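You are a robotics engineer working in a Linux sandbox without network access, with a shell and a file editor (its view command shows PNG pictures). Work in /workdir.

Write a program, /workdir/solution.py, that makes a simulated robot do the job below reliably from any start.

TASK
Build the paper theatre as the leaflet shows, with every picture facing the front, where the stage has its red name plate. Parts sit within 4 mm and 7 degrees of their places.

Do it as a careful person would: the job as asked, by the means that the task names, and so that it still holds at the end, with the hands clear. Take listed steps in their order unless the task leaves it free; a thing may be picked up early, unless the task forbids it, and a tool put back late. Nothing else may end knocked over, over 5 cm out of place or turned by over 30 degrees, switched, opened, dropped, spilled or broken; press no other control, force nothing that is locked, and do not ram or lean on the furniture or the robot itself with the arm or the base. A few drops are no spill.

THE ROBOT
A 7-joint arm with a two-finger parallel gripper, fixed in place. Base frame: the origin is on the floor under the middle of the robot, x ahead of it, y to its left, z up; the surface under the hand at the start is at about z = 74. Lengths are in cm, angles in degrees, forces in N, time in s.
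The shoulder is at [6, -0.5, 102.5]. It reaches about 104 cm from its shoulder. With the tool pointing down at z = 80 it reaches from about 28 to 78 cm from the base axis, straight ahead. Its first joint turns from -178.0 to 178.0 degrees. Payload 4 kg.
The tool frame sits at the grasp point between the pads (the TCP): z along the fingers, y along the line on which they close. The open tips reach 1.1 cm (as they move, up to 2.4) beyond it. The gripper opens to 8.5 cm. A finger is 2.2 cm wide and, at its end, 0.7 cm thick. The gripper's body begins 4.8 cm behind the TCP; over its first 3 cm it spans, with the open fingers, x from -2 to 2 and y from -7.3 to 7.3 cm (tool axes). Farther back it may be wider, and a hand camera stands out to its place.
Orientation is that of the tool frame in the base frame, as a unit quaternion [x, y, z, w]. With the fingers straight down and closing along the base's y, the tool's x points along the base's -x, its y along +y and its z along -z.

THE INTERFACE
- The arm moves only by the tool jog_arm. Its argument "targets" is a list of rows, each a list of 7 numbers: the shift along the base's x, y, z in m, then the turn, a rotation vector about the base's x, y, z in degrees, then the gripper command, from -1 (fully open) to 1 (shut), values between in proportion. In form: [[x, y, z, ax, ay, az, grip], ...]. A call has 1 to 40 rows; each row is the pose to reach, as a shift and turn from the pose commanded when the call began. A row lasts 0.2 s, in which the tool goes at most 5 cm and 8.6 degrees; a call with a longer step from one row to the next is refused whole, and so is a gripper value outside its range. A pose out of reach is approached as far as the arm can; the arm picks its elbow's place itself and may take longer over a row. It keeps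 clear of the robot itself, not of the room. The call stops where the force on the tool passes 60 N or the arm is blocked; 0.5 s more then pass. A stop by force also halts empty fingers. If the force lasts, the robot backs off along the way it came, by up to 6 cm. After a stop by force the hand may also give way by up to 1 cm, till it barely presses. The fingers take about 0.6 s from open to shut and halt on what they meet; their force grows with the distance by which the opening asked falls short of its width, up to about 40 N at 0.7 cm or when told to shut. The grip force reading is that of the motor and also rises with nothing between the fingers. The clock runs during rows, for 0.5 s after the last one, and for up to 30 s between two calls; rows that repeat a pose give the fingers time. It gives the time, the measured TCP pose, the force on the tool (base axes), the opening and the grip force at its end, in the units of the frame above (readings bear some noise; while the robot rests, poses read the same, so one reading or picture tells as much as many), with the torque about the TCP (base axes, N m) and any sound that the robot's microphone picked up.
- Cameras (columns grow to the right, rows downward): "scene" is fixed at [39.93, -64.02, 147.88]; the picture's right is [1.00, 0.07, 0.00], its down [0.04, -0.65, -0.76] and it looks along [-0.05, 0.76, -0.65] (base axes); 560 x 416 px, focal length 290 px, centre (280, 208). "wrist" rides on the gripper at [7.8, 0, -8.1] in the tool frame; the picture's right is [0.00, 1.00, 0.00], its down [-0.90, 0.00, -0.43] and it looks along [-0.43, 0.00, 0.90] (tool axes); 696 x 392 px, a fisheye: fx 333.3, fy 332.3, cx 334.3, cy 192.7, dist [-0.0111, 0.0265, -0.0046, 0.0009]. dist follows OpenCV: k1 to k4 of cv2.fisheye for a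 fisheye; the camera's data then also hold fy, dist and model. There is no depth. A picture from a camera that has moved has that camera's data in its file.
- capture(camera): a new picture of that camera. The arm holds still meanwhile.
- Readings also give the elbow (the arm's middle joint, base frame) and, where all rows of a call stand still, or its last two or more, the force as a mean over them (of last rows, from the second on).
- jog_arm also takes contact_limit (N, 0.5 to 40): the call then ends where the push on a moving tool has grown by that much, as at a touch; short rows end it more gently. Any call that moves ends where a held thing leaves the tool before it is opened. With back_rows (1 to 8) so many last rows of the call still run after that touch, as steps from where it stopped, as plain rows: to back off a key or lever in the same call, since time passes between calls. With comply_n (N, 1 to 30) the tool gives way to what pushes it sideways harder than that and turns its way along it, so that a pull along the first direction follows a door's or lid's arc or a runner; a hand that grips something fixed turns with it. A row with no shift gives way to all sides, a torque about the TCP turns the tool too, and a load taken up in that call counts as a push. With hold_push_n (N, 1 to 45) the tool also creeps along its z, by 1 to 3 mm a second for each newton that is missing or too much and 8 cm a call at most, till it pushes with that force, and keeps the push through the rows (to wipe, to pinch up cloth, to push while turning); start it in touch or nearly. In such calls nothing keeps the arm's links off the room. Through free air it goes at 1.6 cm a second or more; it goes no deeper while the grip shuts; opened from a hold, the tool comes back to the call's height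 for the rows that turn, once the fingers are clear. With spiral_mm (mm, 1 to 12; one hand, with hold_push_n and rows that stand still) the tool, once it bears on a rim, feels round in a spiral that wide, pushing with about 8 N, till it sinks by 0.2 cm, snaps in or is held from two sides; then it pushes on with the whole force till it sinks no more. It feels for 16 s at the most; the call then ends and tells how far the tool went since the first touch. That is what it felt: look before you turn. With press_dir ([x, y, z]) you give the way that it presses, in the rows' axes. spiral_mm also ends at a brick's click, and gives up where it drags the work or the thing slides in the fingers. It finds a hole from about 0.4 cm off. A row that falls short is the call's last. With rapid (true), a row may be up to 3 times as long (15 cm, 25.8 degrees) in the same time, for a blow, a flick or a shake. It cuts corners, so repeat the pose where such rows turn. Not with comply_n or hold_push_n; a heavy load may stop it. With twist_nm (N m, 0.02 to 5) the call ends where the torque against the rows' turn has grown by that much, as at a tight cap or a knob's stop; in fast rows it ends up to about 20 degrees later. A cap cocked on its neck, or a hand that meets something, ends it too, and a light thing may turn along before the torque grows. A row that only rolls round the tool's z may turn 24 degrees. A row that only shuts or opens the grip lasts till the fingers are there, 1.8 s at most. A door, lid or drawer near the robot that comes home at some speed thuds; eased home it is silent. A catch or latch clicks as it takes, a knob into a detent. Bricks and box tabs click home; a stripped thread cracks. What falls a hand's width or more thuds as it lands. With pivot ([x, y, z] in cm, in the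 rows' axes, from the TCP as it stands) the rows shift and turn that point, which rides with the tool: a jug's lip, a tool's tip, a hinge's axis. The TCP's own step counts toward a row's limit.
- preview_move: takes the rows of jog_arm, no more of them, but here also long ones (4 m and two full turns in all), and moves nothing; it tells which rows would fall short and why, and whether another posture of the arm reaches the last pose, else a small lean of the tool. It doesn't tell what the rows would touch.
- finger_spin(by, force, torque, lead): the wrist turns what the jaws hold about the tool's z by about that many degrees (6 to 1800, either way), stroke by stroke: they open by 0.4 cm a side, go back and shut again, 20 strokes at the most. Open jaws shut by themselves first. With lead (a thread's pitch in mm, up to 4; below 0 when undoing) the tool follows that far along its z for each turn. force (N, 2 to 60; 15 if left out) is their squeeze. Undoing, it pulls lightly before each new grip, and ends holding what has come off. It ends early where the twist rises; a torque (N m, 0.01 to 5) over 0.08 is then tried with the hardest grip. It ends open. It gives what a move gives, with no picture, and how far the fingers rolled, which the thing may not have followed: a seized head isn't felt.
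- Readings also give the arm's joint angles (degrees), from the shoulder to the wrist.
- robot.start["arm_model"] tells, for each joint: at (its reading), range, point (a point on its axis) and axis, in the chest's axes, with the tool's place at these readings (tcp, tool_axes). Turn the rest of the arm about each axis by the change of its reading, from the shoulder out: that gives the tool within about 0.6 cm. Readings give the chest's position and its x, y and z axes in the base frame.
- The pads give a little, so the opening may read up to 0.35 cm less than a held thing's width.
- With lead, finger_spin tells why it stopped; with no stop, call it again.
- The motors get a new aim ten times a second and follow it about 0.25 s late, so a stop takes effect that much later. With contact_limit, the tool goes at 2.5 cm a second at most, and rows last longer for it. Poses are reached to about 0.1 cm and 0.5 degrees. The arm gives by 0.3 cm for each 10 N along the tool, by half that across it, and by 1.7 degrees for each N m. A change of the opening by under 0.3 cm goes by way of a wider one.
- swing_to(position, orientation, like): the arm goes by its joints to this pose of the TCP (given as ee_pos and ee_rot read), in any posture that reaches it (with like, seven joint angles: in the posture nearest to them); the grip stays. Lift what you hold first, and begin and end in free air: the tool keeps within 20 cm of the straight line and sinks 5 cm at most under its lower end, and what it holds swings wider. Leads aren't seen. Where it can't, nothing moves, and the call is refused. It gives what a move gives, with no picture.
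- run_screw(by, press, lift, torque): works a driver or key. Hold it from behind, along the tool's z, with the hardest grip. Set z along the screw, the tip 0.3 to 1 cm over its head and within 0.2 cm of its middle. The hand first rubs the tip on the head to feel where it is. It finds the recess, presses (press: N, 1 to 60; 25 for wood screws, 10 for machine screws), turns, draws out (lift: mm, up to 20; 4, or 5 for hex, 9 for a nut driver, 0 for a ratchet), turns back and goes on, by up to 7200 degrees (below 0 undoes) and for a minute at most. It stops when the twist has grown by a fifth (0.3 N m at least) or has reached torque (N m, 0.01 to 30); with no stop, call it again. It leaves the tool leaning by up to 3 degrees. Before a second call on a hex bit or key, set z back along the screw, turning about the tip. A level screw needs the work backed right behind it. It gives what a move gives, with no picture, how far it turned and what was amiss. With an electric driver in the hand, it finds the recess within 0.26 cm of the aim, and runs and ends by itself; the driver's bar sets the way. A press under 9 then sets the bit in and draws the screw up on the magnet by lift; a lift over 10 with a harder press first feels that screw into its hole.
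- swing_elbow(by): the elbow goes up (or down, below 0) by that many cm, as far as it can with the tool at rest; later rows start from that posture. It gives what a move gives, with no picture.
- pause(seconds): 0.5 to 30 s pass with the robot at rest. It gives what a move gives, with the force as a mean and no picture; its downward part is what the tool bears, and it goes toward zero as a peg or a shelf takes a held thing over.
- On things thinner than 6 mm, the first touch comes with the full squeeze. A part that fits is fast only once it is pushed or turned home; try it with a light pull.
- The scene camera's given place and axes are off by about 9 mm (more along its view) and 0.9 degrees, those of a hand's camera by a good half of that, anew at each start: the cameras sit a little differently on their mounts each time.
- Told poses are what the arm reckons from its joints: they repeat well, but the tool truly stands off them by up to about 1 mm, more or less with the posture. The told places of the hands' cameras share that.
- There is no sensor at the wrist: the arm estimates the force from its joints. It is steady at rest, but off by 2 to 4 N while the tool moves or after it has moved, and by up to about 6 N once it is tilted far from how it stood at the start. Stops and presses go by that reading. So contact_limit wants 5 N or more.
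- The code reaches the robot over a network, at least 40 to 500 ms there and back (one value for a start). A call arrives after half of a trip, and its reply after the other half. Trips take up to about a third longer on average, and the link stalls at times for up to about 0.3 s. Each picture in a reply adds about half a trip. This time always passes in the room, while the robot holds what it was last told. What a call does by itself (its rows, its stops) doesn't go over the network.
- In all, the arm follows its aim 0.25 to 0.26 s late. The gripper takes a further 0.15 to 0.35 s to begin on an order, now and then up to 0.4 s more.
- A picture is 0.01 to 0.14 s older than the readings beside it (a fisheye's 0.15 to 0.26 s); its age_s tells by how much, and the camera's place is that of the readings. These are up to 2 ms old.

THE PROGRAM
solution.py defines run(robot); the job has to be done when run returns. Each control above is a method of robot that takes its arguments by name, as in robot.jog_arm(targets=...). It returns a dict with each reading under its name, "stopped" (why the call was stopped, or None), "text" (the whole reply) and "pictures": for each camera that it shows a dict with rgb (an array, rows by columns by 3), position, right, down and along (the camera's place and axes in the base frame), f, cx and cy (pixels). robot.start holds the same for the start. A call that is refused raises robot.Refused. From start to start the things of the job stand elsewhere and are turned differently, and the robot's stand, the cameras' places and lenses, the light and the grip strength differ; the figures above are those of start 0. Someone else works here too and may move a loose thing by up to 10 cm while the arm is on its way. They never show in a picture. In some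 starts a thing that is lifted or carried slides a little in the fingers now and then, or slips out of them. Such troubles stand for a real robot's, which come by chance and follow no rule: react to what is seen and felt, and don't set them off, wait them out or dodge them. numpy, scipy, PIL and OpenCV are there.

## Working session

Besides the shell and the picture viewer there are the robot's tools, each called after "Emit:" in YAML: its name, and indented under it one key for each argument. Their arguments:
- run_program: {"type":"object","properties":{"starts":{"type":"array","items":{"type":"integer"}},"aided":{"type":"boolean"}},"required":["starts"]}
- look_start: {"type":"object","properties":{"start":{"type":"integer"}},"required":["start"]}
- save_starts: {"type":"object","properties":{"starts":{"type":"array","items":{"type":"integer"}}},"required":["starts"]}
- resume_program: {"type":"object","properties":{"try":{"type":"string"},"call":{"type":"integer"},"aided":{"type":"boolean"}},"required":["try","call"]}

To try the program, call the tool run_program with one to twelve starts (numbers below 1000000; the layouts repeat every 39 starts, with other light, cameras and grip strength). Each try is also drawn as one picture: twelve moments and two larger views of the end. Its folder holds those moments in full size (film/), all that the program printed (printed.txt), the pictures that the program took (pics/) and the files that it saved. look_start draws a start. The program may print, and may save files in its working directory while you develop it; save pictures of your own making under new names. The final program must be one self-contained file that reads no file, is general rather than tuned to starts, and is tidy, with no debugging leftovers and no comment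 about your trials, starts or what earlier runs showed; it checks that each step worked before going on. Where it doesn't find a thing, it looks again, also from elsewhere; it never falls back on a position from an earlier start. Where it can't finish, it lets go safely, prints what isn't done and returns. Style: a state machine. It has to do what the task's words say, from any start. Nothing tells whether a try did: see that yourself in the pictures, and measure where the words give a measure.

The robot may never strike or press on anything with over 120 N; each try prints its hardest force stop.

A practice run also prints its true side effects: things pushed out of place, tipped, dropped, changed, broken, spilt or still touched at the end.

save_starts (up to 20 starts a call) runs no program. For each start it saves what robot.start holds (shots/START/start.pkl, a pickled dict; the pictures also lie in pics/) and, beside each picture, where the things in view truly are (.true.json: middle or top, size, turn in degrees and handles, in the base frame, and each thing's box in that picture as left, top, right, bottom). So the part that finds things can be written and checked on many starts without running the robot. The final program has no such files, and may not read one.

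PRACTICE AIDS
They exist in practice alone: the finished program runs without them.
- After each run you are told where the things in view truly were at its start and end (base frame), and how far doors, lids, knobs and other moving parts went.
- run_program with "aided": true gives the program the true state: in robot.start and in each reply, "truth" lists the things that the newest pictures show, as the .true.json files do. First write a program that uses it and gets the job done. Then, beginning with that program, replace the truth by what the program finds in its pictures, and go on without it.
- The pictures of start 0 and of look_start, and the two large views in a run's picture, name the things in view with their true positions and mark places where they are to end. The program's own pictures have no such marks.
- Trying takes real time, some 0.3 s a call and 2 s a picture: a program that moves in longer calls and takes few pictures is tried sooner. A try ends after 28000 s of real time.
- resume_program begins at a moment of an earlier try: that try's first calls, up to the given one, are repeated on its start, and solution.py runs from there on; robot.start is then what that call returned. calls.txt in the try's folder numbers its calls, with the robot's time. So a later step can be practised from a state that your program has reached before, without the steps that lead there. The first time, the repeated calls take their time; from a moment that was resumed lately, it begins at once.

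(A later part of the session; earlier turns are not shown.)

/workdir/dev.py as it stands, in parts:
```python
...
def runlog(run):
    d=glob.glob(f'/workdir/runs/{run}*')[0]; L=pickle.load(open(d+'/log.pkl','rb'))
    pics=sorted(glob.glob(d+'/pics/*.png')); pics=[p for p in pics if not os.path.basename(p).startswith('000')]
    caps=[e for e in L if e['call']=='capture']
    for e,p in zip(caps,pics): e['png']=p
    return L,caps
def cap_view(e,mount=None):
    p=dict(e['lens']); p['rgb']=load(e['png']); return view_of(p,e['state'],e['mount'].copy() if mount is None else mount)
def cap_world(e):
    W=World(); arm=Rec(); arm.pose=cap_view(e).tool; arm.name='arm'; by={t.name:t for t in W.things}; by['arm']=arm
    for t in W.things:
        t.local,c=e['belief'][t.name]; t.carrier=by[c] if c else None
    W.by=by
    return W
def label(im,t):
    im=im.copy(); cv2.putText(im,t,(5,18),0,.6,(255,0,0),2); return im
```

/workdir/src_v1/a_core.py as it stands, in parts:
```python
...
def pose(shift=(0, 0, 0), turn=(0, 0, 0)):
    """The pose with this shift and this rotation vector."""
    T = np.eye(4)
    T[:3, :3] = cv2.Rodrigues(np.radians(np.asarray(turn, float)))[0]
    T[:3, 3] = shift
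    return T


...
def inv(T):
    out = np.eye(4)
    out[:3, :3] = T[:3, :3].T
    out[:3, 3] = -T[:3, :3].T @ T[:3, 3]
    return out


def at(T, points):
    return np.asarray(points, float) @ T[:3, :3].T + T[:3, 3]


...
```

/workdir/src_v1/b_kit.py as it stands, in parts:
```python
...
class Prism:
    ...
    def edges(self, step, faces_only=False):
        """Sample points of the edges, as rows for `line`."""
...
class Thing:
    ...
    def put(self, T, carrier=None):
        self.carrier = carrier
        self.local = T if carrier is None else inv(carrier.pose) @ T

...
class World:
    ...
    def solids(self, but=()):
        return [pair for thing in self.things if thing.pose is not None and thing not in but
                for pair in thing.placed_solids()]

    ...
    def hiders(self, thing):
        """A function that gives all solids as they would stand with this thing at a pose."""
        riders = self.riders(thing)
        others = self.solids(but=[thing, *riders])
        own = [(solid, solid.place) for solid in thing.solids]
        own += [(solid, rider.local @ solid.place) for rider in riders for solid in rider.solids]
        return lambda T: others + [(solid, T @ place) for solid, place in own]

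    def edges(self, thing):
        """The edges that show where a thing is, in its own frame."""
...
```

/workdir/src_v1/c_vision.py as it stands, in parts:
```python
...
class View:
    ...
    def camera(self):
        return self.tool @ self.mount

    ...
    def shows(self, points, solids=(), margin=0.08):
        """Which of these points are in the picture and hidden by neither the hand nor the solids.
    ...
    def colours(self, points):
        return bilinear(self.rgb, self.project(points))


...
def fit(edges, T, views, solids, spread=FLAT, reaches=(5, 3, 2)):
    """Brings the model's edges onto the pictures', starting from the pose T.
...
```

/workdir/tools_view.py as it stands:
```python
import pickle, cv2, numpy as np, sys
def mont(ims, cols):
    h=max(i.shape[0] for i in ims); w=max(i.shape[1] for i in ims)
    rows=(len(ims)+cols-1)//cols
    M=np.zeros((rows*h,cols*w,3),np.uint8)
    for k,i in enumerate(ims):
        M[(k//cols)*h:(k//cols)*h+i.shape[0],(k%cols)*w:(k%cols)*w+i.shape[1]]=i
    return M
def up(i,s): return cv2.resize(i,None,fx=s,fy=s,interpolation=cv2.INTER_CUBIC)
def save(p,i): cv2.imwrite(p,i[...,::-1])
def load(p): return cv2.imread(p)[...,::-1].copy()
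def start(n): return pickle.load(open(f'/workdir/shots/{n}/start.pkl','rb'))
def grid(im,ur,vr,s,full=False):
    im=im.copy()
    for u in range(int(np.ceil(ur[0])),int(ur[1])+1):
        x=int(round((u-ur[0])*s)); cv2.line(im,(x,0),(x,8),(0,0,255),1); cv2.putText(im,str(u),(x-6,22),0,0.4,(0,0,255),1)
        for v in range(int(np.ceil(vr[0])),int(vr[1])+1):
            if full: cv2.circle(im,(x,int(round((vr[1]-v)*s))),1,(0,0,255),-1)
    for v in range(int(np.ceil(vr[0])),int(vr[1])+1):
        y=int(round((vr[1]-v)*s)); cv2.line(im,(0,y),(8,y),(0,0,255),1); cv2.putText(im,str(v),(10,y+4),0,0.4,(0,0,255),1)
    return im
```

```bash
cd /workdir && cat src/g_job.py z_dev.py dev.py t8.py
```

```text
# ------------------------------------------------------------------ the job


class Unfinished(Exception):
    """The job cannot go on."""


def camera_pose(eye, yaw, lean=(0, 0)):
    """The tool's pose that puts the wrist camera at this place."""
    T = tool_pose((0, 0, 0), yaw, lean)
    return pose(np.asarray(eye) - at(T, told_mount()[:3, 3])) @ T


def heading(angle):
    return np.array([np.cos(np.radians(angle)), np.sin(np.radians(angle))])


class Job:
    """The state machine.  Each state is a method that does its step, checks it and returns the next state."""

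    def __init__(self, robot):
        self.arm, self.world = Arm(robot), World()
        for card in self.world.cards:
            card.grasps = card_grasps(card)
        first, second = self.world.beams
        first.grasps = second.grasps = beam_grasps(first)
        self.views, self.tries = [], Counter()
        self.transfer = self.held = None

    # ---------------------------------------------------------- helpers

    def count(self, what, limit):
        """Counts a try and gives how many came before it.  Too many end the job."""
        self.tries[what] += 1
        if self.tries[what] > limit:
            raise Unfinished(f"gave up trying to {what}")
        return self.tries[what] - 1

    def safe_height(self, T):
        """The TCP's height at which the hand, turned like this, and its load pass over everything."""
        world, tops = self.world, [TABLE_Z + 14.0]
        for solid, place in world.solids(but=[world.leaflet, self.held]):
            tops.append(at(place, solid.corners)[:, 2].max())
        points = hand_cloud(2.0)[0]
        if self.held:
            points = np.concatenate([points, at(self.held.local, self.held.solids[0].corners)])
        return max(tops) + 2.5 + T[2, 3] - at(T, points)[:, 2].min()

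    def overhead(self, T):
        """The way from a pose straight up to the safe height."""
        line = plumb_line(T, self.safe_height(T)) or [within_reach(T)]
        return plumb_line(T, self.safe_height(line[-1])) or line

    def travel(self, T, **options):
        """Climbs, and crosses over to above this pose."""
        self.arm.lift_elbow()
        climb, end = self.overhead(self.arm.pose), self.overhead(T)[-1]
        return self.arm.move(*climb, climb[-1], end, **options)

    def descend(self, T, **options):
        line = [P for P in plumb_line(T, self.arm.pose[2, 3] - 1.0)[::-1] if P[2, 3] > T[2, 3] + 1.0]
        return self.arm.move(*line, within_reach(T), **options)

    def look_from(self, T):
        self.travel(T)
        self.descend(T)
        return self.arm.look()

    def place_of(self, thing, view):
        """Corrects the pose of the stage or a board by a picture; tells whether it is about where it was."""
        for shift in (0, 2.5):
            found = refit(self.world, thing, [view], shift)
            if found.match > 0.4:
                thing.put(found.pose)
                return True
        return False

    # ---------------------------------------------------------- getting to know the table

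    def survey(self):
        attempt = self.count("find the stage", 4)
        self.arm.move(raised(self.arm.pose, max(112 - self.arm.pose[2, 3], 0)), opening=0)
        self.views = []
        for angle in (62, 36, 10, -18):
            if attempt % 2 == 0:
                T = camera_pose([*(SHOULDER[:2] + 36 * heading(angle)), 126], angle - 25)
            else:
                T = camera_pose([*(SHOULDER[:2] + 48 * heading(angle)), 126], angle - 180, 25 * heading(angle))
            if self.views:
                self.arm.move(T)
            else:
                self.arm.swing(T)
            self.views.append(self.arm.look())
        found = find_slab(self.world, self.world.stage, self.views, calibrated=False)
        if found.match < 0.6:
            return self.survey
        self.world.stage.put(found.pose)
        return self.calibrate_camera

    def calibrate_camera(self):
        stage, close = self.world.stage, []
        x, y = stage.pose[:2, 3]
        angle = bearing(tool_pose((x, y, 90), 0))
        self.travel(tool_pose((x, y, 93), angle - 45), opening=FULL_OPENING)
        for z, opening, yaws in ((93, FULL_OPENING, (-45, -135, -225, -315)), (84, 1.0, (-315, -225, -135, -45))):
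            self.arm.move(opening=opening)
            for yaw in yaws:
                self.arm.move(within_reach(tool_pose((x, y, z), angle + yaw)))
                close.append(self.arm.look())
        found = calibrate(self.arm.mount, self.world.edges(stage), stage.pose, close + self.views, self.world.hiders(stage))
        if found.match < 0.65:
            return self.survey
        stage.put(found.pose)
        self.views += close[:4]
        return self.find_parts

    def find_parts(self):
        world = self.world
        self.count("find the parts", 3)
        for board in world.boards.values():
            found = find_slab(world, board, self.views)
            if found.match < 0.48:
                raise Unfinished("board")
            board.put(found.pose)
        for beam in world.beams:
            found = find_beam(world, beam, self.views)
            if found.match < 0.5:
                raise Unfinished("beam")
            beam.put(found.pose)
        return self.choose

    # ---------------------------------------------------------- one pick and place after another

    def choose(self):
        world = self.world
        cards = [card for card in world.cards if card.carrier is not world.stage]
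        beams = [beam for beam in world.beams if beam.carrier is not world.stage]
        if not cards:
            return self.finish
        if cards[0] is world.crest and beams:
            taken = [np.sign(beam.local[0, 3]) for beam in world.beams if beam not in beams]
            seats = [beam_seat(side) for side in (-1, 1) if side not in taken]
            self.transfer = beam_onward(world, beams[0], seats)
        else:
            self.transfer = card_transfer(world, cards[0])
        if not self.transfer:
            raise Unfinished("no way")
        return self.approach

    def approach(self):
        thing, grasp, arm = self.transfer.thing, self.transfer.grasp, self.arm
        self.count(f"pick up the {thing.name}", 8)
        self.travel(thing.pose @ grasp.entry, opening=self.transfer.pick_opening)
        for stage in range(2):
            view = arm.look()
            if thing in self.world.cards:
                if not self.place_of(thing.carrier, view):
                    raise Unfinished("board moved")
            else:
                T = thing.pose
                solids = self.world.hiders(thing)
                found = fit(thing.edges, seek(thing.edges, T, [view], solids(T), 1.0, 5.0), [view], solids, level_spread(T))
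                if found.match < 0.4:
                    raise Unfinished("beam moved")
                thing.put(found.pose, thing.carrier)
            T = thing.pose @ grasp.entry
            top = at(thing.pose, thing.solids[0].corners)[:, 2].max()
            hover = raised(T, top + 1.0 - at(T, (0, 0, 2.4))[2])
            if stage == 1 or arm.pose[2, 3] - hover[2, 3] < 3:
                break
            self.descend(hover)
        return self.grip

    def grip(self):
        thing, grasp, arm = self.transfer.thing, self.transfer.grasp, self.arm
        T = thing.pose @ grasp.entry
        self.descend(raised(T, min(arm.pose[2, 3] - T[2, 3], 0.6)), contact_limit=10.0)
        arm.steer(T, (0, 0, 2.0), contact_limit=10.0)
        view = arm.look()
        if thing in self.world.cards:
            self.place_of(thing.carrier, view)
        arm.move(opening=0)
        if abs(arm.width - grasp.width) > 0.35 or arm.width < 0.08:
            raise Unfinished("grip")
        arm.look()
        local = inv(arm.pose) @ thing.pose @ grasp.entry @ inv(grasp.tool)
        ideal = inv(grasp.tool)
        offset = inv(ideal) @ local
        thing.carrier, thing.local, self.held = arm, pose(ideal[:3, :3] @ offset[:3, 3] * (1, 0, 1)) @ ideal, thing
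        return self.lift

    def lift(self):
        arm = self.arm
        arm.move(within_reach(raised(arm.pose, 2.0)), step=0.5)
        arm.look()
        return self.carry

    def goal_tool(self):
        return self.transfer.carrier.pose @ self.transfer.goal @ inv(self.held.local)

    def carry(self):
        arm = self.arm
        self.travel(self.goal_tool())
        if not self.place_of(self.transfer.carrier, arm.look()):
            raise Unfinished("stage moved")
        return self.align

    def align(self):
        arm, thing = self.arm, self.held
        self.depth = 0 if self.transfer.carrier is not self.world.stage else TAB if thing in self.world.cards else NOTCH_DEPTH + 0.4
        foot = thing.local[:3, 3]
        self.descend(raised(self.goal_tool(), self.depth + 0.9))
        for gap in (0.35, 0.2):
            if not self.place_of(self.transfer.carrier, arm.look()):
                raise Unfinished("stage moved")
            arm.steer(raised(self.goal_tool(), self.depth + gap), foot)
        return self.insert

    def insert(self):
        arm, thing = self.arm, self.held
        arm.steer(raised(self.goal_tool(), -0.1), thing.local[:3, 3], step=0.25, contact_limit=8.0)
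        short = arm.pose[2, 3] - self.goal_tool()[2, 3]
        print(thing.name, "short %.2f" % short, arm.reading["stopped"], arm.reading["ft_force"])
        arm.look()
        if short > 0.35:
            self.count(f"set the {thing.name} in", 3)
            arm.move(raised(arm.pose, self.depth + 0.9 - short))
            return self.align
        return self.release

    def release(self):
        arm, thing = self.arm, self.held
        arm.move(opening=self.transfer.release_opening)
        thing.carrier, thing.local, self.held = self.transfer.carrier, self.transfer.goal, None
        top = at(thing.pose, thing.solids[0].corners)[:, 2].max()
        arm.move(*plumb_line(arm.pose, top + 4.5), step=2.0)
        arm.look()
        return self.choose

    def finish(self):
        self.arm.move(*plumb_line(self.arm.pose, 108))
        self.arm.look()
        print("The theatre is built.")


def run(robot):
    job = Job(robot)
    state = job.survey
    try:
        while state:
            state = state()
    except Unfinished as reason:
        print("Not done:", reason)


# ---- development only
import pickle as _pickle, time as _time, sys as _sys, traceback as _tb
_LOG = []
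def _state():
    f = _sys._getframe(); names = []
    while f:
        if isinstance(f.f_locals.get('self'), Job): names.append(f.f_code.co_name); job = f.f_locals['self']
        f = f.f_back
    return (names[-1], job) if names else ('', None)
class Logged:
    def __init__(s, robot):
        s.r = robot; s.start = robot.start; s.Refused = robot.Refused; s.state = robot.start; s.n = 0
    def __getattr__(s, name):
        f = getattr(s.r, name)
        def call(**kw):
            s.n += 1
            tag, job = _state()
            r = f(**kw)
            e = dict(n=s.n, call=name, tag=tag, thing=job.transfer.thing.name if job.transfer else '', cpu=_time.process_time())
            if name == 'capture':
                p = r['pictures'][kw['camera']]
                e.update(camera=kw['camera'], lens={k: v for k, v in p.items() if k != 'rgb'}, truth=r.get('truth'), mount=job.arm.mount.copy(),
                         belief={t.name: (t.local, getattr(t.carrier, 'name', 'arm' if t.carrier else None)) for t in job.world.things})
            elif name != 'preview_move':
                s.state = {k: v for k, v in r.items() if k not in ('pictures', 'truth')}; e['kw'] = kw
                if r.get('stopped'): print('   [%d %s stop: %s]' % (s.n, tag, str(r['stopped'])[:110]))
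            e['state'] = {k: v for k, v in s.state.items() if k not in ('pictures', 'truth', 'arm_model')}
            _LOG.append(e)
            return r
        return call
_run = run
def run(robot):
    try:
        _run(Logged(robot))
    except Exception:
        print(_tb.format_exc()[-900:])
    _pickle.dump(_LOG, open('log.pkl', 'wb'))
    print('clock', _LOG[-1]['state']['clock'], 'cpu %.0f' % _time.process_time(), 'calls', len(_LOG))
import glob, time, json, os
for _f in sorted(glob.glob('/workdir/src/[a-y]_*.py')): exec(compile(open(_f).read(),_f,'exec'))
from tools_view import *
np.set_printoptions(precision=3,suppress=True,linewidth=200)
def view_of(p,state,mount):
    T=pose(state['ee_pos']); T[:3,:3]=told_tool_axes(p); return View(p,T,state['width'],mount)
def draw(view,items,s=2):
    im=up(np.clip(view.rgb,0,255).astype(np.uint8),s)
    for edges,T,solids in items:
        tr=Trace(view,edges,T,solids,2)
        if not len(tr.uv): continue
        o,c=tr.peaks()
        for uv,oo,cc in zip(tr.uv,o,c):
            cv2.circle(im,tuple(int(round(x)) for x in (uv+.5)*s-.5),1,(0,255,0) if abs(oo)<1 and cc>.4 else (255,0,255),-1)
    return im
def truth_of(n):
    T={}
    for c in ('scene','wrist'):
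        for t in json.load(open(f'/workdir/shots/{n%39}/pics/000_{c}.true.json'))['things']: T[(t['name'],tuple(t['centre']))]=t
    return list(T.values())
def dataset(n,run='011'):
    L=pickle.load(open(f'/workdir/runs/{run}_start{n}/log.pkl','rb')); mount=told_mount()
    V=[view_of(r['pictures']['wrist'],r['state'],mount) for r in L]
    for v,r in zip(V,L): v.tag=r['tag']
    T={}
    for r in L:
        for t in r['truth'] or []: T[t['name'] if 'beam' not in t['name'] and 'wing' not in t['name'] else (t['name'],round(t['centre'][0]),round(t['centre'][1]))]=t
    return V,T,mount
DS=(2,4,5,8,15,19,20,22,25,28,35,49)
def beam_truth(t):
    return flat(*t['centre'],t['yaw']+90)
NAMES={'fountain figure':'fountain','armchair figure':'armchair','flower urn figure':'flower urn','dancer figure':'dancer','footlight strip':'footlights','garden backdrop':'backdrop','stage arch':'arch','roof crest':'crest'}
_G={}
def true_world(n):
    W=World(); T=truth_of(n)
    for t in T:
        if t['name']=='theatre stage': W.stage.put(flat(*t['centre'][:2],74,t['yaw']))
        if t['name'] in NAMES:
            c=W.card[NAMES[t['name']]]
            if c.board.pose is None: c.board.put(flat(*t['centre'][:2],74.8,t['yaw'])@inv(c.rack))
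    for b,t in zip(W.beams,[t for t in T if t['name']=='roof beam']):
        b.put(beam_truth(t)@pose(turn=(t['tilt'] if t['tilt']>60 else 0,0,0)))
    for b,T in zip(W.beams,pickle.load(open('/workdir/beams.pkl','rb')).get(n%39,())): b.put(T)
    W.leaflet.put(W.stage.pose@pose((0,0,-200)))
    for c in W.cards+W.beams:
        if c.name not in _G: _G[c.name]=(card_grasps if c in W.cards else beam_grasps)(c)
        c.grasps=_G[c.name]
    return W
def describe(tr):
    if not tr: return 'NONE'
    g=tr.grasp.tool; tip=at(g,(0,0,2.4))
    return ('skew ' if len(tr.grasp.slacks)==1 else '')+'%s c%.1f tip(%.1f %.1f %.1f) dir%s op%.1f/%.1f'%(tr.thing.name,tr.cost,*tip,np.round(g[:3,2],1).tolist(),tr.pick_opening,tr.release_opening)
def plan_image(W,title='',S=5.0,extra=()):
    im=np.full((int(120*S),int(85*S),3),255,np.uint8)
    P=lambda p:(int((p[0]-10)*S),int((75-p[1])*S))
    for r in (50,60,70): cv2.circle(im,P(SHOULDER),int(r*S),(200,200,255),1)
    for th in W.things:
        if th.pose is None or th.pose[2,3]<0: continue
        for s,T in th.placed_solids():
            c=at(T,list(product(*zip(s.low,s.high)))); h=cv2.convexHull(np.array([P(p) for p in c]))
            cv2.polylines(im,[h],True,(200,0,0) if th in W.beams else (0,120,0) if th in W.cards else (0,0,0),1)
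        if th in W.beams: cv2.putText(im,th.name[0]+posture(th.pose)[0],P(at(th.pose,(-7,0,0))),0,.4,(200,0,0),1)
    cv2.circle(im,P(at(W.stage.pose,(0,-8.4,0))),3,(255,0,0),-1)
    cv2.putText(im,title,(5,20),0,.7,(0,0,0),2)
    return im
class Rec: pass
def runlog(run):
    d=glob.glob(f'/workdir/runs/{run}*')[0]; L=pickle.load(open(d+'/log.pkl','rb'))
    pics=sorted(glob.glob(d+'/pics/*.png')); pics=[p for p in pics if not os.path.basename(p).startswith('000')]
    caps=[e for e in L if e['call']=='capture']
    for e,p in zip(caps,pics): e['png']=p
    return L,caps
def cap_view(e,mount=None):
    p=dict(e['lens']); p['rgb']=load(e['png']); return view_of(p,e['state'],e['mount'].copy() if mount is None else mount)
def cap_world(e):
    W=World(); arm=Rec(); arm.pose=cap_view(e).tool; arm.name='arm'; by={t.name:t for t in W.things}; by['arm']=arm
    for t in W.things:
        t.local,c=e['belief'][t.name]; t.carrier=by[c] if c else None
    W.by=by
    return W
def label(im,t):
    im=im.copy(); cv2.putText(im,t,(5,18),0,.6,(255,0,0),2); return im
from dev import *
for n in map(int,sys.argv[1:]) if sys.argv[1:] else range(39):
    t0=time.time(); W=true_world(n); out=[]
    if any(b.pose is None for b in W.boards.values()): print(n,'board unknown'); continue
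    def do(tr,pre=''):
        if not tr or tr.cost>2.5 or pre or len(sys.argv)==2: out.append(pre+describe(tr))
        if tr: tr.thing.put(tr.carrier.pose@tr.goal,tr.carrier)
        return tr
    for c in W.cards[:-1]:
        for b in W.beams:
            now=onward_cost(b,b.pose,Obstacles(W,b)); old=c.carrier,c.local; c.carrier,c.local=W.stage,c.seat
            later=onward_cost(b,b.pose,Obstacles(W,b)); c.carrier,c.local=old
            if later>max(now+1.5,4.5):
                do(beam_aside(W,b,False),'EARLY(%s %.1f>%.1f) '%(c.name,later,now))
        if not do(card_transfer(W,c)): out[-1]+=' '+c.name; c.put(W.stage.pose@c.seat,W.stage)
    seats=[beam_seat(-1),beam_seat(1)]
    for b in W.beams:
        for k in range(5):
            tr=beam_onward(W,b,seats); do(tr,'' if tr and tr.carrier is W.stage else posture(b.pose)+' ')
            if not tr: break
            if tr.carrier is W.stage: seats=[s for s in seats if s is not tr.goal]; break
    do(card_transfer(W,W.crest))
    print(n,'t%.0f'%(time.time()-t0),' | '.join(out),flush=True)
```

View /workdir/start0/pics/000_scene.png

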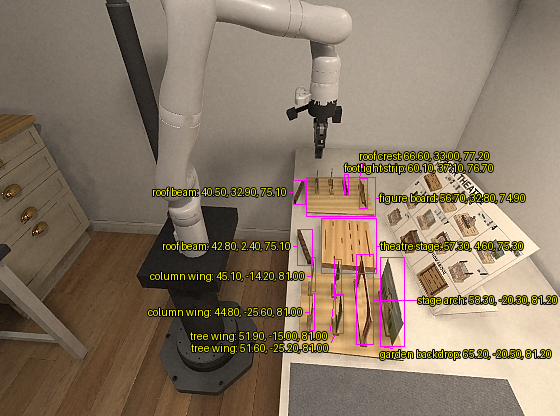

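```bash
cd /workdir && ls runs && ls runs/013_start46 && cat runs/013_start46/printed.txt && cat runs/013_start51/printed.txt && cat tools_view.py && cat t14.py
```

```text
002_start1
004_start0
005_start0
006_start0
007_start0
008_start0
009_start0
010_start1
010_start10
011_start15
011_start19
011_start2
011_start20
011_start22
011_start25
011_start28
011_start35
011_start4
011_start49
011_start5
011_start8
012_start0
013_start40
013_start42
013_start45
013_start46
013_start48
013_start51
013_start52
013_start53
014_start45
calls.txt
film
film.png
log.pkl
pics
printed.txt
solution.py
fountain short 0.03 None [0.1, -0.5, 2.3]
armchair short 0.06 None [-1.8, -0.1, 2.6]
flower urn short 0.08 None [1.5, 0.4, 2.8]
footlights short 0.07 None [0.0, 1.2, 2.9]
dancer short 0.06 None [-0.1, 0.8, 1.6]
backdrop short 0.07 None [0.0, 3.0, 1.4]
left tree short 0.06 None [1.5, 0.7, 2.6]
right tree short 0.08 None [1.3, 0.0, 1.4]
left column short 0.07 None [1.1, 0.0, 1.3]
   [239 carry stop: stopped in row 12: the held thing left the tool; the commanded pose is now the measured one]
right column short -0.10 None [-0.7, 0.9, -0.8]
arch short 0.05 None [0.8, 1.5, 0.8]
first beam short 0.11 None [-1.1, 1.4, 3.1]
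second beam short 0.00 None [0.8, 1.5, -0.6]
crest short -0.05 None [0.6, -1.2, 3.0]
The theatre is built.
clock 443.1 cpu 30 calls 342
   [48 insert stop: stopped in row 5: the force on the tool changed by as much as was asked; the commanded pose now lies on the ro]
fountain short 1.27 stopped in row 5: the force on the tool changed by as much as was asked; the commanded pose now lies on the row's line, as far along as the tool got [1.5, 0.5, 1.3]
fountain short 0.06 None [0.0, 0.2, 2.7]
armchair short 0.07 None [0.8, 1.2, 3.5]
flower urn short 0.05 None [0.1, 1.0, 4.2]
footlights short 0.05 None [0.5, 0.4, 4.0]
dancer short 0.06 None [0.4, 0.3, 3.4]
backdrop short 0.06 None [-0.2, 0.3, 2.3]
left tree short 0.05 None [0.8, 0.4, 3.1]
right tree short 0.06 None [0.1, 0.2, 3.9]
left column short 0.02 None [1.5, 0.2, 3.3]
right column short 0.05 None [0.1, 0.4, 2.7]
arch short 0.04 None [0.8, 3.1, 4.1]
   [297 insert stop: stopped in row 6: the force on the tool changed by as much as was asked; the commanded pose now lies on the ro]
first beam short 1.00 stopped in row 6: the force on the tool changed by as much as was asked; the commanded pose now lies on the row's line, as far along as the tool got [0.6, 1.6, 1.6]
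first beam short -0.00 None [1.3, 0.7, 2.1]
second beam short -0.01 None [2.0, 1.7, 3.0]
crest short -0.07 None [0.2, 0.2, 2.1]
The theatre is built.
clock 587.9 cpu 30 calls 358
import pickle, cv2, numpy as np, sys
def mont(ims, cols):
    h=max(i.shape[0] for i in ims); w=max(i.shape[1] for i in ims)
    rows=(len(ims)+cols-1)//cols
    M=np.zeros((rows*h,cols*w,3),np.uint8)
    for k,i in enumerate(ims):
        M[(k//cols)*h:(k//cols)*h+i.shape[0],(k%cols)*w:(k%cols)*w+i.shape[1]]=i
    return M
def up(i,s): return cv2.resize(i,None,fx=s,fy=s,interpolation=cv2.INTER_CUBIC)
def save(p,i): cv2.imwrite(p,i[...,::-1])
def load(p): return cv2.imread(p)[...,::-1].copy()
def start(n): return pickle.load(open(f'/workdir/shots/{n}/start.pkl','rb'))
def grid(im,ur,vr,s,full=False):
    im=im.copy()
    for u in range(int(np.ceil(ur[0])),int(ur[1])+1):
        x=int(round((u-ur[0])*s)); cv2.line(im,(x,0),(x,8),(0,0,255),1); cv2.putText(im,str(u),(x-6,22),0,0.4,(0,0,255),1)
        for v in range(int(np.ceil(vr[0])),int(vr[1])+1):
            if full: cv2.circle(im,(x,int(round((vr[1]-v)*s))),1,(0,0,255),-1)
    for v in range(int(np.ceil(vr[0])),int(vr[1])+1):
        y=int(round((vr[1]-v)*s)); cv2.line(im,(0,y),(8,y),(0,0,255),1); cv2.putText(im,str(v),(10,y+4),0,0.4,(0,0,255),1)
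    return im
from dev import *
for run in sys.argv[1:]:
    L,C=runlog(run); print(run,'mount',(inv(told_mount())@C[-1]['mount'])[:3,3],'latency',np.median([b['state']['clock']-a['state']['clock'] for a,b in zip(L,L[1:]) if a['call']==b['call']=='jog_arm' and len(b['kw']['targets'])==1 and b['tag']!='release']))
    last=None
    for e in C:
        if e['tag'] not in ('carry','align','insert'): continue
        v=cap_view(e); W=cap_world(e)
        f=fit(W.edges(W.stage),W.stage.pose,[v],W.hiders(W.stage),(1,1,1,.5,.5,3),(7,5,3,2))
        th=W.by[e['thing']]
        if e['thing']!=last: print('\n %-12s'%e['thing'],end=''); last=e['thing']
        seat=th.seat if th in W.cards else min((beam_seat(-1),beam_seat(1)),key=lambda s:np.linalg.norm((f.pose@s-th.pose)[:3,3]))
        d=inv(f.pose@seat)@th.pose
        print('|%s m%.2f z%+.2f t%+.1f,%+.1f'%(e['tag'][0],f.match,f.pose[2,3]-74,*turn_of(f.pose@flat(0,0,0,-yaw_of(f.pose)))[:2]),end='')
        if e['tag']!='carry': print(' (%+.2f %+.2f)'%tuple(d[:2,3]),end='')
    print()
```

```bash
cd /workdir && export OMP_NUM_THREADS=1 OPENBLAS_NUM_THREADS=1 && cat > t15.py <<'E'
from dev import *
# lean of seated tall cards, from pictures, at each 'release' look
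def lean_of(W,card,views):
    best=None
    for a in (-2,0,2):
        T=W.stage.pose@card.seat@pose(turn=(a,0,0))
        f=fit(card.edges,T,views,W.hiders(card),(0.3,0.02,0.02,3,0.2,0.2),(6,4,3,2))
        if best is None or f.match>best.match: best=f
    return best
for run in sys.argv[1:]:
    L,C=runlog(run); print(run)
    for e in C:
        if e['tag']=='release' and e['thing'] in ('backdrop','left tree','right tree','left column','right column','arch','first beam','second beam','crest'):
            v=cap_view(e); W=cap_world(e); f=fit(W.edges(W.stage),W.stage.pose,[v],W.hiders(W.stage),(1,1,.1,.1,.1,3),(5,3,2)); W.stage.put(f.pose)
            tr={}
            st=[t for t in e['truth'] if t['name']=='theatre stage']
            s=''
            for c in W.cards[5:11]:
                if c.carrier is W.stage:
                    g=lean_of(W,c,[v]); d=at(inv(W.stage.pose@c.seat)@g.pose,(0,0,12.4))
                    tt=[t for t in e['truth'] if np.linalg.norm(np.array(t['centre'])-at(c.pose,(0,0,6.3)))<1.5]
                    s+=' %s %+.2f(m%.1f n%d t%s)'%(c.name[0]+c.name.split()[-1][0],d[1],g.match,g.count,tt[0]['tilt'] if tt else '-')
            print('  %-12s m%.2f'%(e['thing'],f.match),s)
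E
python3 t15.py 013_start48 013_start51 013_start52 013_start46; python3 - <<'E'
import pickle
L=pickle.load(open('/workdir/runs/013_start48/log.pkl','rb'))
print([e for e in L if e['call']=='capture'][-1]['truth'][:2])
E
```

```text
013_start48
  backdrop     m0.79  bb +0.43(m0.0 n0 t0)
  left tree    m0.89  bb +0.21(m0.9 n23 t0) lt +0.43(m0.0 n0 t1)
  right tree   m0.90  bb +0.01(m0.7 n27 t0) lt +0.43(m0.0 n0 t1) rt +0.43(m0.0 n0 t1)
  left column  m0.89  bb -0.01(m0.8 n54 t0) lt +0.01(m0.8 n15 t1) rt +0.43(m0.0 n0 t1) lc +0.43(m0.0 n0 t1)
  right column m0.90  bb +0.01(m0.6 n38 t0) lt +0.43(m0.0 n0 t1) rt -0.01(m0.9 n26 t1) lc +0.43(m0.0 n0 t1) rc +0.43(m0.0 n0 t1)
  arch         m0.80  bb +0.21(m0.9 n49 t0) lt +0.06(m0.7 n42 t1) rt -0.04(m0.8 n38 t1) lc +0.02(m0.9 n19 t1) rc +0.21(m0.7 n50 t1) aa +0.43(m0.0 n0 t2)
013_start51
  backdrop     m0.90  bb +0.43(m0.0 n0 t2)
  left tree    m0.90  bb +0.36(m0.9 n29 t2) lt +0.43(m0.0 n0 t1)
  right tree   m0.79  bb +0.37(m0.9 n34 t2) lt +0.43(m0.0 n0 t1) rt +0.43(m0.0 n0 t1)
  left column  m0.89  bb +0.36(m1.0 n39 t2) lt -0.03(m0.9 n31 t1) rt +0.43(m0.0 n0 t1) lc +0.43(m0.0 n0 t1)
  right column m0.80  bb +0.32(m1.0 n48 t2) lt +0.43(m0.0 n0 t1) rt -0.06(m0.8 n27 t1) lc +0.43(m0.0 n0 t1) rc +0.43(m0.0 n0 t1)
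  arch         m0.72  bb +0.43(m1.0 n47 t2) lt -0.00(m0.7 n39 t1) rt +0.16(m0.8 n45 t1) lc +0.02(m0.7 n54 t1) rc +0.27(m0.9 n23 t1) aa +0.43(m0.0 n0 t2)
  first beam   m0.81  bb +0.43(m0.0 n0 t0) lt +0.04(m0.9 n17 t1) rt +0.03(m1.0 n9 t1) lc +0.04(m0.6 n56 t1) rc +0.04(m0.7 n27 t1) aa -0.02(m0.8 n127 t0)
  second beam  m0.83  bb +0.43(m0.0 n0 t0) lt +0.05(m0.9 n13 t1) rt +0.02(m0.7 n16 t1) lc +0.06(m0.8 n39 t1) rc +0.06(m0.6 n48 t1) aa +0.04(m0.8 n98 t0)
  crest        m0.78  bb +0.01(m1.0 n31 t0) lt +0.00(m0.6 n40 t1) rt +0.08(m0.6 n11 t1) lc +0.01(m0.9 n10 t1) rc +0.43(m0.0 n0 t1) aa +0.43(m0.0 n0 t0)
013_start52
  backdrop     m0.75  bb +0.43(m0.0 n0 t0)
  left tree    m0.92  bb +0.23(m0.9 n23 t0) lt +0.43(m0.0 n0 t1)
  right tree   m0.91  bb +0.03(m0.8 n21 t0) lt +0.43(m0.0 n0 t1) rt +0.43(m0.0 n0 t1)
  left column  m0.88  bb +0.03(m0.9 n53 t0) lt +0.03(m0.9 n12 t1) rt +0.43(m0.0 n0 t1) lc +0.43(m0.0 n0 t1)
  right column m0.90  bb +0.02(m0.7 n38 t0) lt +0.43(m0.0 n0 t1) rt +0.01(m1.0 n15 t1) lc +0.43(m0.0 n0 t1) rc +0.43(m0.0 n0 t1)
  arch         m0.82  bb +0.02(m1.0 n49 t0) lt +0.06(m0.8 n43 t1) rt +0.01(m0.8 n38 t1) lc -0.37(m0.6 n19 t1) rc +0.04(m0.8 n36 t1) aa +0.43(m0.0 n0 t2)
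  first beam   m0.74  bb +0.43(m0.0 n0 t0) lt +0.01(m0.9 n31 t1) rt -0.00(m0.9 n22 t1) lc -0.01(m0.9 n59 t1) rc +0.02(m0.8 n31 t1) aa +0.00(m0.9 n126 t0)
  second beam  m0.85  bb +0.07(m0.9 n22 t0) lt +0.02(m0.6 n16 t1) rt -0.00(m0.8 n54 t1) lc +0.25(m0.7 n30 t1) rc +0.22(m0.9 n49 t1) aa +0.07(m0.6 n84 t0)
  crest        m0.87  bb +0.06(m1.0 n58 t0) lt +0.05(m0.9 n55 t1) rt +0.05(m0.8 n48 t1) lc +0.22(m0.8 n27 t1) rc +0.28(m0.7 n12 t1) aa -0.49(m0.4 n24 t0)
013_start46
  backdrop     m0.93  bb +0.43(m0.0 n0 t2)
  left tree    m0.90  bb +0.50(m0.9 n32 t2) lt +0.43(m0.0 n0 t1)
  right tree   m0.87  bb +0.48(m1.0 n30 t2) lt +0.43(m0.0 n0 t1) rt +0.43(m0.0 n0 t1)
  left column  m0.90  bb +0.49(m1.0 n39 t2) lt -0.03(m0.9 n30 t1) rt +0.43(m0.0 n0 t1) lc +0.43(m0.0 n0 t1)
  right column m0.84  bb +0.48(m1.0 n50 t2) lt +0.43(m0.0 n0 t1) rt -0.04(m0.8 n25 t1) lc +0.43(m0.0 n0 t1) rc +0.43(m0.0 n0 t-)
  arch         m0.78  bb +0.50(m1.0 n49 t2) lt -0.03(m0.7 n40 t1) rt +0.06(m0.7 n45 t1) lc +0.01(m0.8 n50 t1) rc -0.62(m0.3 n15 t-) aa +0.43(m0.0 n0 t0)
  first beam   m0.92  bb -0.05(m1.0 n12 t0) lt +0.43(m0.0 n0 t1) rt +0.43(m0.0 n0 t1) lc +0.02(m0.9 n13 t1) rc -0.39(m0.3 n35 t-) aa +0.01(m0.9 n139 t0)
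  second beam  m0.86  bb +0.43(m0.0 n0 t0) lt +0.04(m0.8 n14 t1) rt -0.04(m0.9 n18 t1) lc +0.01(m0.7 n47 t1) rc +0.03(m0.2 n30 t-) aa -0.05(m0.7 n117 t0)
  crest        m0.93  bb +0.00(m0.9 n49 t0) lt -0.02(m0.8 n58 t1) rt -0.04(m0.8 n9 t1) lc -0.03(m0.6 n29 t1) rc +0.43(m0.0 n0 t-) aa -0.56(m0.3 n28 t0)
[{'name': 'theatre stage', 'centre': [50.8, 16.6, 75.3], 'size': [20.8, 16.8, 2.6], 'yaw': 5.0, 'tilt': 0, 'foot_top_z': [74.0, 76.6]}, {'name': 'fountain figure', 'centre': [50.4, 20.8, 78.7], 'size': [4.1, 0.2, 6.9], 'yaw': 5.0, 'tilt': 0, 'foot_top_z': [75.2, 82.1]}]
```

```bash
cd /workdir && export OMP_NUM_THREADS=1 OPENBLAS_NUM_THREADS=1 && cat > t16.py <<'E'
from dev import *
ims=[]
for run in ('013_start48','013_start51','013_start52','013_start46'):
    L,C=runlog(run)
    best=[]
    for e in C:
        W=cap_world(e); 
        if W.stage.pose is None: continue
        v=cap_view(e)
        for b in W.beams:
            if b.pose is None or b.carrier is not None: continue
            c=at(inv(b.pose),v.camera[:3,3]); d=np.linalg.norm(c)
            pts=at(b.pose,[(x,np.sign(c[1])*.61,-.5) for x in (-6,-3,0,3,6)])
            if v.shows(pts,W.solids(but=[b])).all(): best.append((abs(c[1])/d/d,e['n'],b.name,e))
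    best.sort(key=lambda t:-t[0]); _,n,name,e=best[0]; W=cap_world(e); v=cap_view(e); b=W.by[name]
    f=fit(b.edges,b.pose,[v],W.hiders(b),(1,1,.2,.2,.2,3)); c=at(inv(f.pose),v.camera[:3,3]); print(run,n,c,f.match)
    S=70; x,z=np.meshgrid(np.arange(-7.6,7.6,1/S),np.arange(1.5,-1.5,-1/S))
    im=np.clip(v.colours(at(f.pose,np.stack([x,np.full(x.shape,np.sign(c[1])*.6),z],-1)))*1.6,0,255).astype(np.uint8)
    ims.append(grid(im,(-7.6,7.6),(-1.5,1.5),S))
save('v/beamside.png',mont(ims,1))
E
python3 t16.py
```

```text
013_start48 50 [ -0.145 -16.99   14.811] 0.8441285065740173
013_start51 108 [ 16.478 -19.455  25.502] 0.7474374046255099
013_start52 109 [  6.553 -10.294  14.497] 0.9484166758401054
013_start46 76 [ 0.808 13.806 24.593] 0.9053332721814513
```

View /workdir/v/beamside.png

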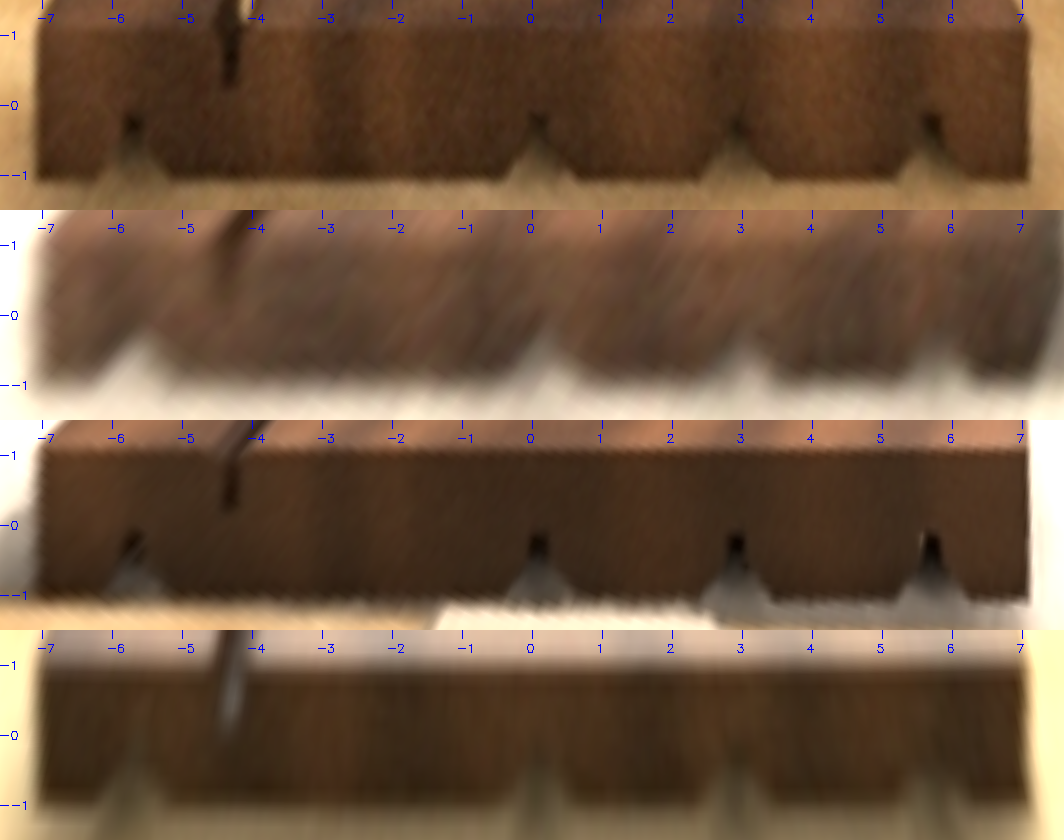

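```bash
cd /workdir && export OMP_NUM_THREADS=1 OPENBLAS_NUM_THREADS=1 && python3 - <<'E'
from dev import *
L,C=runlog('013_start46')
for e in L:
    if 234<=e['n']<=241:
        s=e['state']; print(e['n'],e['call'],e['tag'],s['clock'],s['ee_pos'],s['width'],s.get('grip_force'),len(e.get('kw',{}).get('targets',[])))
        if e['n']==239: print(np.array(e['kw']['targets'])[:,[0,1,2,5]]*(100,100,100,1)); print(list(s.keys()))
d=pickle.load(open('cards_rect.pkl','rb')); print(type(d), [ (k,getattr(v,'shape',type(v))) for k,v in d.items()][:20])
E
ls v | head -80; sed -n 1,3p runs/013_start46/calls.txt
```

```text
234 capture grip 319.6 [44.99, -11.26, 87.07] 2.2 0.0 0
235 jog_arm grip 321.6 [45.02, -11.25, 87.1] 0.2 15.5 1
236 capture grip 321.6 [45.02, -11.25, 87.1] 0.2 15.5 0
237 jog_arm lift 323.5 [45.02, -11.29, 89.16] 0.2 16.2 4
238 capture lift 323.5 [45.02, -11.29, 89.16] 0.2 16.2 0
239 jog_arm carry 327.4 [61.84, 11.73, 102.68] 0.0 17.1 12
[[ 0.     0.     3.41  -0.   ]
 [ 0.     0.     6.82  -0.   ]
 [ 0.     0.    10.23  -0.   ]
 [ 0.     0.    13.64  -0.   ]
 [ 0.     0.    13.64  -0.   ]
 [ 2.423  3.246 13.64   0.461]
 [ 4.846  6.493 13.64   0.922]
 [ 7.269  9.739 13.64   1.383]
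 [ 9.692 12.986 13.64   1.844]
 [12.115 16.232 13.64   2.305]
 [14.538 19.479 13.64   2.765]
 [16.961 22.725 13.64   3.226]]
['stopped', 'text', 'clock', 'ee_pos', 'ee_rot', 'ft_force', 'moment', 'width', 'grip_force', 'joint angles', 'elbow', "joints allow a turn about the tool's z of", 'chest position', 'chest axes', 'heard', 'stopped in row 12']
240 capture carry 327.4 [61.84, 11.73, 102.68] 0.0 17.1 0
241 jog_arm align 329.3 [61.99, 11.33, 89.85] 0.0 17.4 4
<class 'dict'> [('fountain figure', <class 'tuple'>), ('armchair figure', <class 'tuple'>), ('flower urn figure', <class 'tuple'>), ('dancer figure', <class 'tuple'>), ('footlight strip', <class 'tuple'>), ('roof crest', <class 'tuple'>), ('tree wing', <class 'tuple'>), ('column wing', <class 'tuple'>), ('stage arch', <class 'tuple'>), ('backdrop', <class 'tuple'>)]
a.png
b.png
beamside.png
p1.txt
p2.txt
1 4.6 s jog_arm
2 7.2 s swing_to
3 7.5 s capture
```

View /workdir/runs/013_start46/film.png

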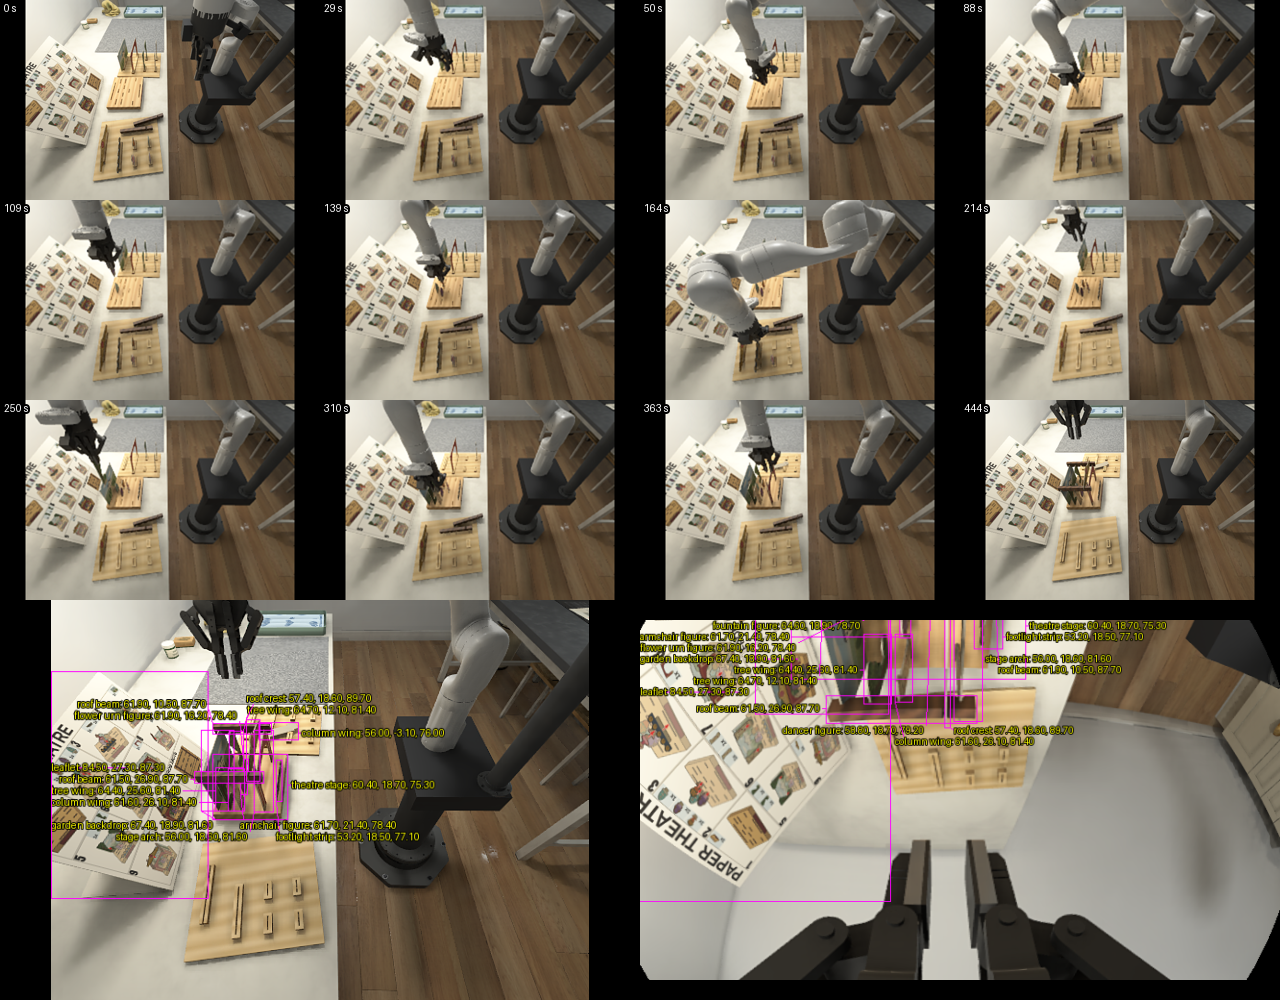

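```bash
cd /workdir && export OMP_NUM_THREADS=1 OPENBLAS_NUM_THREADS=1 && python3 - <<'E'
from dev import *
L,C=runlog('013_start46')
ims=[]
for e in C:
    if e['n']>=240 and e['thing'] in('arch','first beam') and e['tag'] in ('approach','lift'):
        ims.append(label(load(e['png']),'%d %s %s'%(e['n'],e['tag'],e['thing'])))
L,C=runlog('013_start51')
ims=ims[:3]+[load(C[i]['png']) for i in (1,2,3)]
save('v/a.png',mont(ims[:6],2))
E
```

```text
(no output)
```

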